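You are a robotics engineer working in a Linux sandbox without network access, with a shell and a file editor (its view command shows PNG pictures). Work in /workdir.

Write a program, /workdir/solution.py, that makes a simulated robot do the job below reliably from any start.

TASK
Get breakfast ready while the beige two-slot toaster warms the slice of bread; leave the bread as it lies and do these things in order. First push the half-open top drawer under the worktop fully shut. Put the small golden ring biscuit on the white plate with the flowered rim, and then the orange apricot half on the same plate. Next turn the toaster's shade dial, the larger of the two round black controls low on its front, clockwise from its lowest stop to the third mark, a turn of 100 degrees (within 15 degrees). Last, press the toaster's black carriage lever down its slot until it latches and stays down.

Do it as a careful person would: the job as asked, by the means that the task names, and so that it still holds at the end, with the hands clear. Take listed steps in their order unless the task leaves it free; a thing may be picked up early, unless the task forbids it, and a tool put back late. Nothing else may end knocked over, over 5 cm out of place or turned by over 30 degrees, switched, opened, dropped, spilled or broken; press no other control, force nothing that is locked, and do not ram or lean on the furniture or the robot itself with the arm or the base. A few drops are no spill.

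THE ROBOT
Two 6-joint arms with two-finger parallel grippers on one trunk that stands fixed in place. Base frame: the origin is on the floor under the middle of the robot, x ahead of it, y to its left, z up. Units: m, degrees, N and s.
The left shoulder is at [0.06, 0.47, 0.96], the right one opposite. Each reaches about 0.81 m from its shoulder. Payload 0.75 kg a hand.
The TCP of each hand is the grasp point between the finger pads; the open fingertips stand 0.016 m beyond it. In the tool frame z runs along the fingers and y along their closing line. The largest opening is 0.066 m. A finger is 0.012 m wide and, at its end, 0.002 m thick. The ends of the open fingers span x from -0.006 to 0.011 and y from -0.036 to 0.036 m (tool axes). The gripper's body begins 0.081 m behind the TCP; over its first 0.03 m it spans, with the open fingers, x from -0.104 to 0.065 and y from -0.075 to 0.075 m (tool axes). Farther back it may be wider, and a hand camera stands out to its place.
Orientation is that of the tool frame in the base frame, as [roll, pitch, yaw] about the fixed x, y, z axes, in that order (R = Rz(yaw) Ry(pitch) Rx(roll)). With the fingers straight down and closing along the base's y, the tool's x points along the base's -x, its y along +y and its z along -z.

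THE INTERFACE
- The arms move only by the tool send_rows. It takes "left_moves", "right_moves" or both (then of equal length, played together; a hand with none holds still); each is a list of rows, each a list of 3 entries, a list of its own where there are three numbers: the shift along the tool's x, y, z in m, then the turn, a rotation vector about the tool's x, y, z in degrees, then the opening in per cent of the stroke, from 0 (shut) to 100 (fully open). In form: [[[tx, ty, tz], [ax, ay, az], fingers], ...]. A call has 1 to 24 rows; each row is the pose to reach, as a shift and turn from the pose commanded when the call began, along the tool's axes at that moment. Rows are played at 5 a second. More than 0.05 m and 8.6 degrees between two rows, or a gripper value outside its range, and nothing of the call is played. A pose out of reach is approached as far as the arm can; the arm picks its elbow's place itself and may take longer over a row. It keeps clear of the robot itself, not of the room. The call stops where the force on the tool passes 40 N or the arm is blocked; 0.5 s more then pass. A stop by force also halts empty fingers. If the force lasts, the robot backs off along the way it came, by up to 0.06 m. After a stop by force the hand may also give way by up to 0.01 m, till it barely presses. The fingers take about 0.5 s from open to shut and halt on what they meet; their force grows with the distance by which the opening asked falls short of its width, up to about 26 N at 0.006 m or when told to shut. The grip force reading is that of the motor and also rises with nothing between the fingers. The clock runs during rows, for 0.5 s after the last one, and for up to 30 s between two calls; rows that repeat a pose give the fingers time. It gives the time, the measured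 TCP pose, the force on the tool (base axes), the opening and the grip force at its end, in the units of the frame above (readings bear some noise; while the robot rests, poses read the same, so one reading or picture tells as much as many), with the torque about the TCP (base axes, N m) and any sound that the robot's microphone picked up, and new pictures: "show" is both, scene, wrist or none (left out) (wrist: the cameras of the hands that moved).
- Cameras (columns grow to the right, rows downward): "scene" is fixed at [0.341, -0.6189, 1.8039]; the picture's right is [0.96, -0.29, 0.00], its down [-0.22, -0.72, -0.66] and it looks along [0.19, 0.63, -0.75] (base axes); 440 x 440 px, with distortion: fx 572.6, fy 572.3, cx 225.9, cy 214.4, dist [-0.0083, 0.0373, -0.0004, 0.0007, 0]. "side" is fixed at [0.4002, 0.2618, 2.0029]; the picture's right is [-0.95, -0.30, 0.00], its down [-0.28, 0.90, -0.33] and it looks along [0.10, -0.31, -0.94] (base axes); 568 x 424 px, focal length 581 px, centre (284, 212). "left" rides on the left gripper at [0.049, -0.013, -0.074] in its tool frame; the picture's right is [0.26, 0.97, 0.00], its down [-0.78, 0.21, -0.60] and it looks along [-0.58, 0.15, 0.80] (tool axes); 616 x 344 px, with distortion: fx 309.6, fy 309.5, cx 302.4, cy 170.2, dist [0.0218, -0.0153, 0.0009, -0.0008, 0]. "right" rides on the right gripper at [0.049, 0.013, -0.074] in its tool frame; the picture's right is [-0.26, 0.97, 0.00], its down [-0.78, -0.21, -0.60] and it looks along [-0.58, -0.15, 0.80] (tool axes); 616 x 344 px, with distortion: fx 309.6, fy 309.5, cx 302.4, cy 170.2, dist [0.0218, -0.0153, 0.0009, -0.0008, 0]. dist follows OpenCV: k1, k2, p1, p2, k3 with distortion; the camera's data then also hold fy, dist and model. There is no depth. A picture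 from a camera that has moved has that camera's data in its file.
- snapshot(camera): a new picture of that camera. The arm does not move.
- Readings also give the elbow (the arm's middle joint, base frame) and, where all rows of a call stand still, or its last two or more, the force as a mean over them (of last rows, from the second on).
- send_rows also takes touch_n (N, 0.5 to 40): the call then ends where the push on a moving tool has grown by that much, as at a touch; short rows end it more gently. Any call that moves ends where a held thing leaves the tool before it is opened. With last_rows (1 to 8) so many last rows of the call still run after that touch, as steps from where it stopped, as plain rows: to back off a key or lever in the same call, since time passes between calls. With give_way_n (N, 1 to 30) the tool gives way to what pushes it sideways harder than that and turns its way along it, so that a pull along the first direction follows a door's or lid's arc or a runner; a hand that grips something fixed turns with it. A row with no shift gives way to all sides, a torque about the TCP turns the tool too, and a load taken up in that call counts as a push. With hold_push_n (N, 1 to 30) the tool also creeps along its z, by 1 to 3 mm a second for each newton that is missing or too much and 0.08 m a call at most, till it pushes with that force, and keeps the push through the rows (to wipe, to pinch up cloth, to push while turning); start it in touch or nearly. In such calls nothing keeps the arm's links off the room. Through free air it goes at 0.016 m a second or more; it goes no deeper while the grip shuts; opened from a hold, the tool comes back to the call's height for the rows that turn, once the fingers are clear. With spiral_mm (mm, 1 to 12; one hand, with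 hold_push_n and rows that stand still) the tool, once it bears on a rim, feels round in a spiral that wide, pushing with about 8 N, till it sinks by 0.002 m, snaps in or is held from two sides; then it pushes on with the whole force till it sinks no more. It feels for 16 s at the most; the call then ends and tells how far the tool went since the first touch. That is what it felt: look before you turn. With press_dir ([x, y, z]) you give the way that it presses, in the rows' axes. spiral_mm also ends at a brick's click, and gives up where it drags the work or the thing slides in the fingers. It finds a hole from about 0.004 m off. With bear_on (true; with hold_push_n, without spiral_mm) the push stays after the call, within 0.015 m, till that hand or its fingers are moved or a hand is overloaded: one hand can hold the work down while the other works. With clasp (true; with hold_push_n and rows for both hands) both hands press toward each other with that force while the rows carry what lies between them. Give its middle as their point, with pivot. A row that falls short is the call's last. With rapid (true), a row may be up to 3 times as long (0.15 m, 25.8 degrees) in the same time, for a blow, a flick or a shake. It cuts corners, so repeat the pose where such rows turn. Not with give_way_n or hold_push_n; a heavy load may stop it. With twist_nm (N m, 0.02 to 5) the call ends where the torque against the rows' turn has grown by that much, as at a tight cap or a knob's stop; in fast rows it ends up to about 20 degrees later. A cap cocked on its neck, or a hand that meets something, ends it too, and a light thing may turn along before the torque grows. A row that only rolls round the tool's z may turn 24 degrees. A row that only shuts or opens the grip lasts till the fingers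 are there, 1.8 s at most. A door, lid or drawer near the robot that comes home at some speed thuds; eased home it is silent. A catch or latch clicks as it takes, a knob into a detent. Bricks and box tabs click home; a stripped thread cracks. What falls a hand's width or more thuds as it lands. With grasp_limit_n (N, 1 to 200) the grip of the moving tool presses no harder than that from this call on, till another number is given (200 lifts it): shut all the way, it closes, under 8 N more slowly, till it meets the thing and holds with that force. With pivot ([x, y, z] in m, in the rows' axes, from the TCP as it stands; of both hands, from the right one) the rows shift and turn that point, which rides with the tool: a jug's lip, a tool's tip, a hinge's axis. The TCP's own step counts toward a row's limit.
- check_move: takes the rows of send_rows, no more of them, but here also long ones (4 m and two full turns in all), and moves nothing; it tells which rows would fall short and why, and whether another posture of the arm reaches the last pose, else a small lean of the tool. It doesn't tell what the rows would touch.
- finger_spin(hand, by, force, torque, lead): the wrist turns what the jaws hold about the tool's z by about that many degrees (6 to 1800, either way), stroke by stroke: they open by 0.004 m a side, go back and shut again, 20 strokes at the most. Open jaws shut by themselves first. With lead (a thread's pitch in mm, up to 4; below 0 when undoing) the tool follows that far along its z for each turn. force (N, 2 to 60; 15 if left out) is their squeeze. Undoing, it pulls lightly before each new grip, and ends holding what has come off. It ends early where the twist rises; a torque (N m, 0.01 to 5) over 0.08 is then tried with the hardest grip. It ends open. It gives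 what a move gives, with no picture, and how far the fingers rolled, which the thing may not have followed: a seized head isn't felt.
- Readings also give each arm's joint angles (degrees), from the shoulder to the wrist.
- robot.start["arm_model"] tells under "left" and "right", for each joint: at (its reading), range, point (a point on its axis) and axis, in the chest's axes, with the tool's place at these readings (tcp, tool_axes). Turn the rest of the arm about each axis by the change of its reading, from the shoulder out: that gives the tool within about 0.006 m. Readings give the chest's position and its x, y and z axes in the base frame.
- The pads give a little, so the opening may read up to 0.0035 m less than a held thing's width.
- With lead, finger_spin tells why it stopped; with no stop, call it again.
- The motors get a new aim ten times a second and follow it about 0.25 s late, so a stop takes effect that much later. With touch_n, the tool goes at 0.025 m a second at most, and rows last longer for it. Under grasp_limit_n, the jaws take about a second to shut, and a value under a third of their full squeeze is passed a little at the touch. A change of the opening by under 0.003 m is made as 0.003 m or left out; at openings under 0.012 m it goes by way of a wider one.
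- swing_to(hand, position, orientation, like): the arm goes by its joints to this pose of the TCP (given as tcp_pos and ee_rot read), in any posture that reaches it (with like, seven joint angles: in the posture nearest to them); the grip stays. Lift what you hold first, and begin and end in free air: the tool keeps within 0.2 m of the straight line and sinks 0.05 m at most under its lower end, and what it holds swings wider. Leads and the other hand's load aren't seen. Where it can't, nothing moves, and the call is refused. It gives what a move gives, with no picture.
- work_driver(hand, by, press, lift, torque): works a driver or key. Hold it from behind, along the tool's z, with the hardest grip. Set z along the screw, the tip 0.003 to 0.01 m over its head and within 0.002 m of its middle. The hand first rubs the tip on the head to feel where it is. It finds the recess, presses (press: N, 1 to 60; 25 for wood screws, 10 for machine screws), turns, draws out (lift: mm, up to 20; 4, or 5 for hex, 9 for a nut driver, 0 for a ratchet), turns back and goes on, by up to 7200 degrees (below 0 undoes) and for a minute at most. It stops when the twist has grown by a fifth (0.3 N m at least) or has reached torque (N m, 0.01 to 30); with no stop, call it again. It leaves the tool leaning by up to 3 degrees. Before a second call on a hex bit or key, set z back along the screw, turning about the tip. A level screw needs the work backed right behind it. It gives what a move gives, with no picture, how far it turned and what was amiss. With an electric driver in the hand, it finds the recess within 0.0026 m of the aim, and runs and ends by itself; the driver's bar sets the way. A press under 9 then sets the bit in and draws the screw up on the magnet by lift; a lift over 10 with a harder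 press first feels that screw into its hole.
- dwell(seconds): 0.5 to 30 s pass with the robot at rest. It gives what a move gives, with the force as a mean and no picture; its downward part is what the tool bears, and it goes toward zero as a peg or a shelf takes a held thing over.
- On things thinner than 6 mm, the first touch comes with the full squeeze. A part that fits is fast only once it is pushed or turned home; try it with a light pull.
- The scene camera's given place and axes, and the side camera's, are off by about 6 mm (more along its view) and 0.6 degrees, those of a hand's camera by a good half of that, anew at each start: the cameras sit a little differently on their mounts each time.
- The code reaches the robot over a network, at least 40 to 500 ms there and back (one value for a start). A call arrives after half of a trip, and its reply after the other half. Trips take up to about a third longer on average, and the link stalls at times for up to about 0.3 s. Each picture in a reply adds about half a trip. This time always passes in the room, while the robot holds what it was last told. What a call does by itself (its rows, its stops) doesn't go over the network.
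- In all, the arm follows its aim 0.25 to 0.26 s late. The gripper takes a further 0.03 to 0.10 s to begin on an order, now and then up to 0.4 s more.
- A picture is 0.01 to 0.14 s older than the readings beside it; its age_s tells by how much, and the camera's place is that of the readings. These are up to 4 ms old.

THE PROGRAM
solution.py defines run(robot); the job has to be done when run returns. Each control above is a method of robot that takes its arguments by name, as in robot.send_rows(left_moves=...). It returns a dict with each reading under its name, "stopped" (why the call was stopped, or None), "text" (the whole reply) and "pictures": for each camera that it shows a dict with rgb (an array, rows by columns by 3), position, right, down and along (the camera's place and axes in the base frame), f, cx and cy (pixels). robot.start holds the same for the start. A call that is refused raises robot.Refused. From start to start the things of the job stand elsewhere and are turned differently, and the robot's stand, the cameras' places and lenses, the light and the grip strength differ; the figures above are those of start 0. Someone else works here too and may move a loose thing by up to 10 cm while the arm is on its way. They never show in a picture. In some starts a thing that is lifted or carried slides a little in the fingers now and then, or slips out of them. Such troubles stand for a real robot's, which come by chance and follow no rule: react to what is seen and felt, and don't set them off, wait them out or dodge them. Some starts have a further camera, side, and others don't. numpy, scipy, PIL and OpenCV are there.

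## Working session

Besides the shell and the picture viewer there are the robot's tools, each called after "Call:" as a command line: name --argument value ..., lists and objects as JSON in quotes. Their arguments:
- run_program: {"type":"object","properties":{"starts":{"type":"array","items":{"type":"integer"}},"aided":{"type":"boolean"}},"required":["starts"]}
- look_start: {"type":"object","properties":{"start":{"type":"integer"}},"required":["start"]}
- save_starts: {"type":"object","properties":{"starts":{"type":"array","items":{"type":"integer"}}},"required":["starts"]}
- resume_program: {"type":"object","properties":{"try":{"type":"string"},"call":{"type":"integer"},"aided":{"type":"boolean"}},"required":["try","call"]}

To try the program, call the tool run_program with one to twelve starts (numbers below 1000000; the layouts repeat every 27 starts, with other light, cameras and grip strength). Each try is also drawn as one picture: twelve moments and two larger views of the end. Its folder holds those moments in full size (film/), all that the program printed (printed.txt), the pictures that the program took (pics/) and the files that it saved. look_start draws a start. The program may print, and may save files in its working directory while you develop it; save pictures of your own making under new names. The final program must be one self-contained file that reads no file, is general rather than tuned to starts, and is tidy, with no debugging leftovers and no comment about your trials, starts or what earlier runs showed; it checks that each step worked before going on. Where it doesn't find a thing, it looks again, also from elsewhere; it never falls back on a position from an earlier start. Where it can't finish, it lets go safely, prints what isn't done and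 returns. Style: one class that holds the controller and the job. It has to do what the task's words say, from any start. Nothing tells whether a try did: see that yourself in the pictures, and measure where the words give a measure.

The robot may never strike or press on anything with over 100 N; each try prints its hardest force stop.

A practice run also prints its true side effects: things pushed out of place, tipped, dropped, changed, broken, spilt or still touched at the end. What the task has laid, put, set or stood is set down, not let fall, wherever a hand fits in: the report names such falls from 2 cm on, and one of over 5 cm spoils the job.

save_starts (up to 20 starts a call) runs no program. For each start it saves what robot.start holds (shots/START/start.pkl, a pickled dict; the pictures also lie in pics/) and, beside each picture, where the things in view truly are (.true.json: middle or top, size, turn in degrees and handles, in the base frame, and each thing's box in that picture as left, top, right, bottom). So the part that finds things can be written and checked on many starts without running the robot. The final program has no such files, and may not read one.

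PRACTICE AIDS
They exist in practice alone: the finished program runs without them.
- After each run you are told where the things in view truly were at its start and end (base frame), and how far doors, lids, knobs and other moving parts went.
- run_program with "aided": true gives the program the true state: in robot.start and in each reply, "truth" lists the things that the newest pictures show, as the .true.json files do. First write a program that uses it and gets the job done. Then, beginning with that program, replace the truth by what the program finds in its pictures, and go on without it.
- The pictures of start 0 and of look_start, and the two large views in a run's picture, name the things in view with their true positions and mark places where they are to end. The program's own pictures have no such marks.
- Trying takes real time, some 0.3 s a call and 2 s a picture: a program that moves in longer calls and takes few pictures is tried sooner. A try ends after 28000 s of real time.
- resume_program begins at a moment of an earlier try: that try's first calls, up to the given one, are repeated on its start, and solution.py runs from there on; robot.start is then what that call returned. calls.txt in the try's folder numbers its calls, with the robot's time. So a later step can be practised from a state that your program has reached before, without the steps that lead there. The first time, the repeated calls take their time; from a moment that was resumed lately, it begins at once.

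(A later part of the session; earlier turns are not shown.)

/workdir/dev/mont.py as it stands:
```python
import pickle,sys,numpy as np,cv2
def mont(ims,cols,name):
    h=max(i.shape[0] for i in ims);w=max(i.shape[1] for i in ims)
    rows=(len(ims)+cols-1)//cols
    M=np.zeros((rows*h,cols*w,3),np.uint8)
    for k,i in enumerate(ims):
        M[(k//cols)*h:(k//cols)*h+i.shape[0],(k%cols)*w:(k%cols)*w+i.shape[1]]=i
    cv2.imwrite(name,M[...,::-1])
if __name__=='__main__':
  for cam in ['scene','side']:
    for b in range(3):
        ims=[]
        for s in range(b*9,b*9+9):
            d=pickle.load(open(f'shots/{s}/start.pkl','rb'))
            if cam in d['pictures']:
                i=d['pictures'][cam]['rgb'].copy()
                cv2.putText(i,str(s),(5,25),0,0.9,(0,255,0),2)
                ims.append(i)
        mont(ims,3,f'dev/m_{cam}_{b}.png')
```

```bash
cd /workdir; ls; ls dev runs | head -80; cat dev/lib1.py
```

```text
dev
pics
runs
shots
solution.py
start0
dev:
a.png
ba.py
ba_4_0_right.pkl
ba_4_7_right.pkl
ba_4_9_right.pkl
cam.py
e1.py
e2.py
e3.py
e4.py
e5.py
kin.py
lib0.py
lib1.py
m_scene_0.png
m_scene_1.png
m_scene_2.png
m_side_0.png
m_side_1.png
m_side_2.png
mont.py
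plot.py
show.py
summ.py
t1.py
t2.py
z.py

runs:
003_start0
004_start0
004_start7
004_start9
005_start7
005_start9
006_start9
007_start0
007_start1
007_start2
007_start3
007_start4
007_start5
007_start6
007_start7
007_start8
007_start9
import pickle, numpy as np, cv2
from scipy.spatial.transform import Rotation
np.set_printoptions(suppress=True,linewidth=200)
JOINTS=[0,1,3,4,5,6]
LAG_LOW=np.array([-0.15,0.3,-0.2,-0.2,-0.25,-0.22]); LAG_HIGH=np.array([0.15,2.7,0.95,0.2,0.4,0.22])
def rot(v): return cv2.Rodrigues(np.radians(np.asarray(v,float)))[0]
def rotvec(R): return Rotation.from_matrix(R).as_rotvec(degrees=True)
def tool(az,tilt,roll=0): return rot([0,0,az])@rot([0,180-tilt,0])@rot([0,0,roll])
class Bot:
    def __init__(s,robot):
        s.r=robot; s.last=robot.start; s.log=[('start',robot.start,None)]; s.out=open('out.txt','w')
        s.m={}; s.cmd={}; s.off={}; s.grip={}
        for h in('left','right'):
            m=robot.start['arm_model'][h]; c=np.array(robot.start['chest position']); ax=np.array(m['axis'])[JOINTS]
            s.m[h]=(np.array(m['at'])[JOINTS],np.array(m['point'])[JOINTS]+c,ax/np.linalg.norm(ax,axis=1)[:,None],np.array(m['tcp'])+c,Rotation.from_matrix(np.array(m['tool_axes']).T).as_matrix())
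            s.cmd[h]=s.q(h); s.off[h]=np.zeros(6); s.grip[h]=100
    def q(s,h): return np.array(s.last[h+'_joint angles'])[JOINTS]
    def fk(s,h,q,jac=False):
        at,pt,ax,tcp,R0=s.m[h]; R=np.eye(3); t=np.zeros(3); A=[];P=[]
        for i in range(6):
            A.append(R@ax[i]); P.append(R@pt[i]+t); R=R@rot(ax[i]*(q[i]-at[i])); t=P[-1]-R@pt[i]
        p=R@tcp+t
        if jac: return p,R@R0,np.r_[np.cross(A,p-np.array(P)).T,np.array(A).T]
        return p,R@R0
    def ik(s,h,p,R,q):
        q=np.array(q,float)
        for _ in range(60):
            a,B,J=s.fk(h,q,True); e=np.r_[p-a,np.radians(rotvec(R@B.T))]
            if np.abs(e).max()<2e-5: return q
            d=np.linalg.solve(J.T@J+1e-5*np.eye(6),J.T@e); q+=np.degrees(d*min(1,.3/np.abs(d).max()))
        raise ValueError(f'out of reach {p}')
    def pose(s,h): return s.fk(h,s.q(h)+s.off[h])
    def note(s,tag,rep,h,goal=None):
        s.last=rep; s.log.append((tag,rep,(h,s.cmd[h].copy())))
        p,R=s.pose(h)
        extra=[l for l in rep['text'].split('\n') if not l.startswith(('left','right','chest','time'))]
        tr={t['name'][8:13] if 'toaster' in t['name'] else 'drawer':t['now'] for t in rep.get('truth',[]) if t['name'] in('toaster lever','toaster browning dial','top right sink run drawer')}
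        print(len(s.log)-1,tag,(p*1e3).round(1),'' if goal is None else ((p-goal)*1e3).round(1),'lag',(s.q(h)-s.cmd[h]).round(1),'F',np.round(rep[h+'_force']),'w',rep[h+'_gripper_width'],rep[h+'_finger_force'],*tr.values(),*extra,file=s.out)
    def swing(s,h,p,R):
        q=s.ik(h,np.array(p),R,s.q(h)); like=np.zeros(7); like[JOINTS]=q
        rep=s.r.swing_to(hand=h,position=list(map(float,p)),orientation=Rotation.from_matrix(R).as_euler('xyz',degrees=True).tolist(),like=like.tolist())
        s.cmd[h]=q; s.note('swing',rep,h)
    def line(s,h,p,R=None,step=0.02,turn=6):
        p0,R0=s.pose(h); R=R0 if R is None else R; p=np.array(p,float); rv=rotvec(R0.T@R)
        n=max(1,int(np.ceil(max(np.linalg.norm(p-p0)/step,np.linalg.norm(rv)/turn))))
        return [(p0+(p-p0)*k/n,R0@rot(rv*k/n)) for k in range(1,n+1)]
    def follow(s,h,poses,tag='move',hold=0,**kw):
        q=s.q(h); lag=q-s.cmd[h]; aims=[]; at=q.copy()
        for p,R in poses:
            q=s.ik(h,p,R,q+s.off[h])-s.off[h]; d=q-at
            lag=np.where(d>0.1,LAG_LOW,np.where(d<-0.1,LAG_HIGH,np.clip(lag,LAG_LOW,LAG_HIGH))); at=np.where(np.abs(d)>0.1,q,at)
            aims.append(q-lag)
        return s.send(h,aims+aims[-1:]*hold,tag,poses[-1][0],**kw)
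    def move(s,h,p,R=None,step=0.02,turn=6,**kw): return s.follow(h,s.line(h,p,R,step,turn),**kw)
    def send(s,h,aims,tag,goal=None,grip=None,show=None,**kw):
        if grip is not None: s.grip[h]=grip
        full=[]; a=s.cmd[h]
        for b in aims:
            (p0,R0),(p1,R1)=s.fk(h,a),s.fk(h,b)
            n=max(1,int(np.ceil(max(np.linalg.norm(p1-p0)/0.045,np.linalg.norm(rotvec(R0.T@R1))/8))))
            full+=[a+(b-a)*k/n for k in range(1,n+1)]; a=b
        while full:
            part,full=full[:24],full[24:]; p0,R0=s.fk(h,s.cmd[h]); rows=[]
            for q in part:
                p,R=s.fk(h,q); rows.append([(R0.T@(p-p0)).tolist(),rotvec(R0.T@R).tolist(),s.grip[h]])
            k=dict(kw)
            if show and not full: k['show']=show
            rep=s.r.send_rows(**{h+'_moves':rows},**k); s.cmd[h]=part[-1]
            if rep['stopped']: s.last=rep; s.cmd[h]=s.q(h)
            s.note(tag,rep,h,goal)
            if rep['stopped']: break
        return rep
    def shove(s,h,d,n=1,tag='shove',**kw):
        p,R=s.fk(h,s.cmd[h])
        return s.send(h,[s.ik(h,p+np.array(d)*k/n,R,s.cmd[h]) for k in range(1,n+1)],tag,**kw)
    def hands(s,h,g,n=3,**kw): return s.send(h,[s.cmd[h]]*n,'grip',grip=g,**kw)
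    def save(s):
        s.out.close(); pickle.dump(s.log,open('log.pkl','wb'))
```

```bash
cd /workdir; cat dev/e5.py; cat dev/cam.py; cat dev/kin.py; cat dev/ba.py; cat dev/show.py
```

```text
def run(robot):
    b=Bot(robot)
    T={t['name']:t for t in robot.start['truth']}
    yd=T['toaster browning dial']['centre'][1]; ap=np.array(T['apricot half']['centre']); bi=np.array(T['ring biscuit']['centre']); pl=np.array(T['floral plate']['centre'])
    def go(h,p,R,tag): b.move(h,p,R,show='wrist',hold=1,tag=tag,step=0.03)
    def at(h,c,ti,back,up,tag):
        s=b.m[h][1][1]; R=tool(np.degrees(np.arctan2(c[1]-s[1],c[0]-s[0])),ti); go(h,c-R[:,2]*back+[0,0,up],R,tag)
    try:
        h='right'
        b.swing(h,[0.33,yd-0.12,1.05],tool(10,10))
        go(h,[0.33,yd-0.10,1.0],tool(5,8),'r1')
        go(h,[0.36,yd-0.08,0.92],tool(0,32),'r2')
        go(h,[0.38,yd-0.04,0.87],tool(10,45),'r3')
        go(h,[0.44,yd,1.09],tool(35,15),'r4')
        go(h,[0.53,yd,1.03],tool(0,50),'r5')
        at(h,ap,36,0.12,0.02,'r6')
        at(h,ap,42,0.07,0.012,'r7')
        b.move(h,[0.3,-0.47,1.1],tool(0,10),step=0.03)
        h='left'
        b.swing(h,[0.34,0.38,1.05],tool(-10,20))
        go(h,[0.36,0.36,0.95],tool(-10,35),'l1')
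        go(h,[0.42,0.34,1.10],tool(-15,15),'l2')
        go(h,[0.46,yd+0.37,1.08],tool(-35,18),'l3')
        go(h,[0.50,yd+0.35,1.04],tool(0,40),'l4')
        at(h,bi,36,0.12,0.02,'l5')
        at(h,bi,42,0.07,0.012,'l6')
        at(h,pl,38,0.12,0.01,'l7')
    finally:
        b.save()
import numpy as np, cv2, pickle, glob
from scipy.spatial.transform import Rotation as Rot
def K(p): return np.array([[p['f'],0,p['cx']],[0,p.get('fy',p['f']),p['cy']],[0,0,1.]])
def D(p): return np.array(p.get('dist',np.zeros(5)),float)
def Rc(p):
    M=np.c_[p['right'],p['down'],p['along']]; u,_,v=np.linalg.svd(M); return u@v
def proj(p,X,R=None,c=None):
    R=Rc(p) if R is None else R; c=p['position'] if c is None else c
    Y=(np.atleast_2d(X)-c)@R
    return cv2.projectPoints(Y.astype(float),np.zeros(3),np.zeros(3),K(p),D(p))[0].reshape(-1,2)
def rayc(p,uv):
    n=cv2.undistortPoints(np.array(uv,float).reshape(-1,1,2),K(p),D(p)).reshape(-1,2)
    return np.c_[n,np.ones(len(n))]
def onz(p,uv,z,R=None,c=None):
    R=Rc(p) if R is None else R; c=p['position'] if c is None else c
    d=rayc(p,uv)@R.T
    return c+d*((z-c[2])/d[:,2])[:,None]
def load(n,s=None): return pickle.load(open(glob.glob(f"/workdir/runs/{n:03d}_"+("*" if s is None else f"start{s}"))[0]+"/log.pkl","rb"))
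import numpy as np
from scipy.spatial.transform import Rotation as Rot
J=[0,1,3,4,5,6]
class Kin:
    def __init__(s,start,h):
        m=start['arm_model'][h]; c=np.array(start['chest position'])
        s.at=np.array(m['at'])[J]; s.pt=np.array(m['point'])[J]+c; s.ax=np.array(m['axis'])[J]
        s.ax/=np.linalg.norm(s.ax,axis=1)[:,None]
        s.rng=np.array(m['range'])[J]; s.tcp=np.array(m['tcp'])+c
        s.R=Rot.from_matrix(np.array(m['tool_axes']).T)
    def fk(s,q,jac=False):
        R=Rot.identity(); t=np.zeros(3); A=[];P=[]
        for i in range(6):
            A.append(R.apply(s.ax[i])); P.append(R.apply(s.pt[i])+t)
            r=Rot.from_rotvec(s.ax[i]*np.radians(q[i]-s.at[i]))
            t=t+R.apply(s.pt[i]-r.apply(s.pt[i])); R=R*r
        p=R.apply(s.tcp)+t
        if jac:
            A=np.array(A);P=np.array(P)
            return p,R*s.R,np.r_[np.cross(A,p-P).T,A.T]
        return p,R*s.R
    def ik(s,p,R,q):
        q=np.array(q,float)
        for _ in range(100):
            a,B,Jm=s.fk(q,True)
            e=np.r_[p-a,(R*B.inv()).as_rotvec()]
            if np.abs(e).max()<1e-5: break
            d=np.linalg.solve(Jm.T@Jm+1e-4*np.eye(6),Jm.T@e)
            q+=np.degrees(d*min(1,.3/np.abs(d).max()))
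        return q,np.linalg.norm(e[:3])
import sys; sys.path.insert(0,'dev')
from cam import *; from kin import *
from scipy.optimize import least_squares
from scipy.sparse import lil_matrix
np.set_printoptions(suppress=True,linewidth=200)
def blobs(rgb):
    g=cv2.GaussianBlur(rgb[...,0].astype(np.float32),(0,0),0.7)
    bg=cv2.morphologyEx(g,cv2.MORPH_CLOSE,cv2.getStructuringElement(cv2.MORPH_ELLIPSE,(71,71)))
    m=((g<0.55*bg)).astype(np.uint8)
    out=[]
    for c in cv2.findContours(m,cv2.RETR_LIST,cv2.CHAIN_APPROX_NONE)[0]:
        a=cv2.contourArea(c)
        if a<25 or len(c)<8: continue
        h=cv2.convexHull(c); M=cv2.moments(h); e=cv2.fitEllipse(c)
        if a/M['m00']>0.85 and min(e[1])/max(e[1])>0.65 and abs(np.pi/4*e[1][0]*e[1][1]/M['m00']-1)<0.08: out.append((M['m10']/M['m00'],M['m01']/M['m00'],min(e[1])))
    return np.array(out).reshape(-1,3)
def food(rgb,uv):
    f=cv2.GaussianBlur(rgb.astype(np.float32),(0,0),0.7)
    m=(((f[...,0]-f[...,2])/(f[...,0]+5)>0.55)&(f[...,0]>90)&(f[...,1]>0.4*f[...,0])).astype(np.uint8)
    best=None
    for c in cv2.findContours(m,cv2.RETR_EXTERNAL,cv2.CHAIN_APPROX_NONE)[0]:
        h=cv2.convexHull(c); M=cv2.moments(h)
        x,y,w,hh=cv2.boundingRect(c)
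        if M['m00']<200 or M['m00']>9000 or x<=0 or y<=0 or y+hh>=344: continue
        p=np.array([M['m10'],M['m01']])/M['m00']
        if np.linalg.norm(p-uv)<70 and (best is None or np.linalg.norm(p-uv)<np.linalg.norm(best-uv)): best=p
    return best
def solve(run,s,h,skip=()):
    L=load(run,s); T={t['name']:t for t in L[0][1]['truth']}
    V=[(i,r) for i,(t,r,c) in enumerate(L) if i>0 and h in r.get('pictures',{}) and i not in skip]
    P=[r['pictures'][h] for i,r in V]
    sift=cv2.SIFT_create(contrastThreshold=0.02)
    F=[]
    mean=np.max([p['rgb'].max(2) for p in P],0); free=cv2.erode((cv2.GaussianBlur(mean,(0,0),1)>75).astype(np.uint8),np.ones((13,13)))
    for p in P:
        g=cv2.cvtColor(p['rgb'],cv2.COLOR_RGB2GRAY); g=cv2.resize(cv2.GaussianBlur(g,(0,0),0.6),None,fx=1,fy=1)
        k,d=sift.detectAndCompute(g,free); F.append((np.array([a.pt for a in k]),d))
    par={}
    def find(a):
        while par.setdefault(a,a)!=a: a=par[a]
        return a
    bf=cv2.BFMatcher()
    for a in range(len(P)):
        for b in range(a+1,len(P)):
            m=[x for x,y in bf.knnMatch(F[a][1],F[b][1],k=2) if x.distance<0.72*y.distance]
            if len(m)<14: continue
            A=rayc(P[a],F[a][0][[x.queryIdx for x in m]])[:,:2]; B=rayc(P[b],F[b][0][[x.trainIdx for x in m]])[:,:2]
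            E,inl=cv2.findEssentialMat(A,B,np.eye(3),cv2.RANSAC,0.999,1.0/310)
            if inl is None or inl.sum()<12: continue
            for x,o in zip(m,inl.ravel()):
                if o: par[find((a,x.queryIdx))]=find((b,x.trainIdx))
    tr={}
    for k in list(par): tr.setdefault(find(k),[]).append(k)
    R0=[Rc(p) for p in P]; C0=np.array([p['position'] for p in P])
    obs=[];X=[]
    for t in tr.values():
        if len(t)<3 or len({a for a,_ in t})<len(t): continue
        d=np.array([R0[a]@rayc(P[a],F[a][0][k])[0] for a,k in t]); d/=np.linalg.norm(d,axis=1)[:,None]
        c=C0[[a for a,_ in t]]
        if np.ptp(c,axis=0).max()<0.04: continue
        M=np.eye(3)-d[:,:,None]*d[:,None,:]; x=np.linalg.solve(M.sum(0)+1e-6*np.eye(3),(M@c[:,:,None]).sum(0))[:,0]
        dep=((x-c)*d).sum(1)
        if dep.min()<0.08 or dep.max()>1.2: x=c.mean(0)+d.mean(0)*0.4
        for a,k in t: obs.append((a,len(X),*rayc(P[a],F[a][0][k])[0,:2],1))
        X.append(x)
    nf=len(X)
    dial=np.array(T['toaster browning dial']['centre']); anch=[dial,dial+[0.0035,0.06,0],np.array(T['apricot half']['centre']),np.array(T['ring biscuit']['centre'])]
    for a,p in enumerate(P):
        B=blobs(p['rgb'])
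        for j,dia in((0,0.022),(1,0.012)):
            uv=proj(p,anch[j])[0]; sz=310*dia/np.linalg.norm(anch[j]-p['position'])
            ok=[b for b in B if np.linalg.norm(b[:2]-uv)<55 and 0.78<b[2]/sz<1.25]
            if len(ok)==1 and h=='right': obs.append((a,nf+j,*rayc(p,ok[0][:2])[0,:2],2))
        for j in (2,3):
            if (anch[j]-p['position'])@p['along']>0.05:
                u=food(p['rgb'],proj(p,anch[j])[0])
                if u is not None: obs.append((a,nf+j,*rayc(p,u)[0,:2],.5))
    obs=np.array(obs); ci=obs[:,0].astype(int); pi=obs[:,1].astype(int); n=len(P)
    R0=Rot.from_matrix(R0)
    def res(x):
        c=x[:6*n].reshape(n,6); Y=np.r_[x[6*n:].reshape(-1,3),anch]
        R=Rot.from_rotvec(c[:,:3])*R0
        y=R[ci].inv().apply(Y[pi]-(C0+c[:,3:])[ci])
        return np.r_[((y[:,:2]/y[:,2:]-obs[:,2:4])*310*obs[:,4:5]).ravel(),(c/[.15,.15,.15,.04,.04,.04]).ravel()]
    S=lil_matrix((2*len(obs)+6*n,6*n+3*nf))
    for k in range(len(obs)):
        S[2*k:2*k+2,6*ci[k]:6*ci[k]+6]=1
        if pi[k]<nf: S[2*k:2*k+2,6*n+3*pi[k]:6*n+3*pi[k]+3]=1
    for k in range(6*n): S[2*len(obs)+k,k]=1
    x=np.r_[np.zeros(6*n),np.ravel(X)]
    from scipy.optimize._numdiff import approx_derivative, group_columns
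    from scipy.sparse import diags, identity
    from scipy.sparse.linalg import spsolve
    S=S.tocsr(); G=group_columns(S); lam=1e-3
    for sc in [10]*6+[3]*6+[1]*25:
        r=res(x); cost=lambda r:np.log1p((r/sc)**2).sum()
        Jm=approx_derivative(res,x,method='2-point',sparsity=(S,G)); w=1/(1+(r/sc)**2)
        H=(Jm.T@diags(w)@Jm).tocsc(); g=Jm.T@(w*r)
        for _ in range(8):
            d=spsolve(H+lam*diags(H.diagonal()+1),-g)
            if cost(res(x+d))<cost(r): x=x+d; lam=max(lam/5,1e-8); break
            lam*=6
    r=res(x)[:2*len(obs)].reshape(-1,2); e=np.linalg.norm(r,axis=1)
    c=x[:6*n].reshape(n,6)
    out=[]
    for a,(i,rp) in enumerate(V):
        out.append(dict(i=i,rep={k:v for k,v in rp.items() if k!='pictures'},R=(Rot.from_rotvec(c[a,:3])*R0[a]).as_matrix(),c=C0[a]+c[a,3:],R0=R0[a].as_matrix(),c0=C0[a],n=int(((ci==a)&(e<1.5)).sum()),na=int(((ci==a)&(pi>=nf)).sum())))
    print('pts',nf,'median err',np.median(e).round(2),'anchor err',np.median(e[pi>=nf]).round(2))
    pickle.dump(out,open(f'dev/ba_{run}_{s}_{h}.pkl','wb'))
    return out
if __name__=='__main__':
  for s in (0,7,9):
    for o in solve(4,s,'right'):
        E=Rot.from_matrix(o['R']@o['R0'].T); tcp=np.array(o['rep']['right_tcp_pos'])
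        print(s,o['i'],o['n'],o['na'],'rot',E.as_rotvec(degrees=True).round(1),'tcp',((E.apply(tcp-o['c0'])+o['c']-tcp)*1e3).round(1),np.array(o['rep']['right_joint angles'])[J].round())
import sys,glob,cv2,numpy as np
sys.path.insert(0,'/workdir/dev')
from mont import mont
# usage: show.py run_start cam cols scale idx...
a=sys.argv[1].split('_')
run=glob.glob(f'/workdir/runs/{int(a[0]):03d}_'+(f'start{a[1]}' if len(a)>1 else '*'))[0]; cam=sys.argv[2]; cols=int(sys.argv[3]); k=float(sys.argv[4])
fs=sorted(sum([glob.glob(f'{run}/pics/*_{c}.png') for c in cam.split(',')],[]))
if len(sys.argv)>5:
    S=set()
    for x in sys.argv[5:]:
        x=x.split('-'); S|=set(range(int(x[0]),int(x[-1])+1))
    fs=[f for f in fs if int(f.split('/')[-1][:3]) in S]
ims=[]
for f in fs:
    i=cv2.imread(f)[...,::-1]
    if f.endswith('left.png') or f.endswith('right.png'): i=i[::-1,::-1]
    i=cv2.resize(np.ascontiguousarray(i),None,fx=k,fy=k,interpolation=cv2.INTER_CUBIC if k>1 else cv2.INTER_AREA)
    cv2.putText(i,f.split('/')[-1][:5],(5,20),0,0.6,(0,255,0),2); ims.append(i)
mont(ims,cols,'/workdir/dev/a.png')
```

```bash
cd /workdir; python3 dev/show.py 7_0 right,left 3 0.9; cat runs/007_start0/out.txt | cut -c1-200
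```

```text
1 swing [ 330.4 -271.9 1050.4]  lag [-0.6  0.1 -0.2  0.6  0.5 -0.5] F [2. 1. 8.] w 0.0659 0.0 0.09 0.0 -0.0
2 r1 [ 328.9 -250.6 1001.2] [-1.1 -0.6  1.2] lag [ 0.  -0.1  0.  -0.1  0.4  0. ] F [ 2. -0.  7.] w 0.0659 0.0 0.09 0.0 -0.0
3 r2 [ 359.1 -229.4  920.5] [-0.9  0.6  0.5] lag [-0.1  0.1 -0.   0.3  0.2  0. ] F [2. 2. 6.] w 0.0659 0.1 0.09 0.0 -0.0
4 r3 [ 378.6 -190.   871.2] [-1.4  0.   1.2] lag [-0.  -0.1 -0.2  1.2  0.4 -1. ] F [2. 2. 5.] w 0.0659 0.0 0.09 0.0 -0.0
5 r4 [ 439.3 -150.  1090.1] [-0.7  0.   0.1] lag [ 0.1  0.2  1.1  0.2 -0.3 -0. ] F [-17. -13. -11.] w 0.0659 0.1 0.09 0.0 -0.0
6 r5 [ 528.6 -149.  1029.3] [-1.4  1.  -0.7] lag [-0.1  0.1  0.2  0.4 -0.1 -0.2] F [3. 3. 6.] w 0.0659 0.0 0.09 0.0 -0.0
7 r6 [ 550.4 -132.9 1035.3] [-0.4  0.9  0.2] lag [ 0.2  0.4  0.7 -0.2 -0.1  0.3] F [-18. -10.  -7.] w 0.0659 0.0 0.09 0.0 -0.0
8 r7 [ 570.3 -120.9  979.9] [-0.1 -0.5 -2.2] lag [ 0.   0.4 -0.   0.2  0.3 -0.3] F [3. 3. 7.] w 0.0659 0.0 0.09 0.0 -0.0
9 move [ 295.9 -468.5 1107.6] [-4.1  1.5  7.6] lag [ 0.3  0.9  1.   0.  -0.4  0.4] F [ 0.  1. -8.] w 0.0659 0.0 0.09 0.0 -0.0
10 swing [ 341.6  380.9 1043.1]  lag [-0.4  1.4 -0.1  0.2  0.3 -0.3] F [12. -4.  6.] w 0.0659 0.0 0.09 0.0 -0.0
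11 l1 [359.7 360.2 950.6] [-0.3  0.2  0.6] lag [-0.1  0.1 -0.   0.   0.2 -0. ] F [1. 1. 8.] w 0.0659 0.1 0.09 0.0 -0.0
12 l2 [ 418.3  339.7 1102.2] [-1.7 -0.3  2.2] lag [ 0.2 -0.2  1.2 -0.1 -0.4  0. ] F [-13.   4.  -9.] w 0.0659 0.0 0.09 0.0 -0.0
13 l3 [ 460.4  219.8 1083.1] [ 0.4 -0.2  3.1] lag [-0.2  0.1  0.7 -0.1  0.3  0.3] F [-14.   8.  -7.] w 0.0659 0.1 0.09 0.0 -0.0
14 l4 [ 499.1  200.1 1039.4] [-0.9  0.1 -0.6] lag [-0.1  0.1  0.1  0.3  0.2  0.1] F [ 2. -2.  7.] w 0.0659 0.0 0.09 0.0 -0.0
15 l5 [ 627.9  282.7 1032.2] [-1.1 -0.3  0.1] lag [ 0.2  0.1  1.4 -0.  -0.5 -0.1] F [-20.   6.  -6.] w 0.0659 0.0 0.09 0.0 -0.0
16 l6 [650.9 277.5 976.5] [-0.6  1.8 -2.5] lag [ 0.1  0.3  0.1 -0.1  0.4  0. ] F [ 4. -2.  6.] w 0.0659 0.1 0.09 0.0 -0.0
17 l7 [ 596.3  138.1 1024.2] [-0.8 -0.7 -0.4] lag [-0.1  0.3  1.1 -0.  -0.3  0.2] F [-21.  13.  -8.] w 0.0659 0.0 0.09 0.0 -0.0
```

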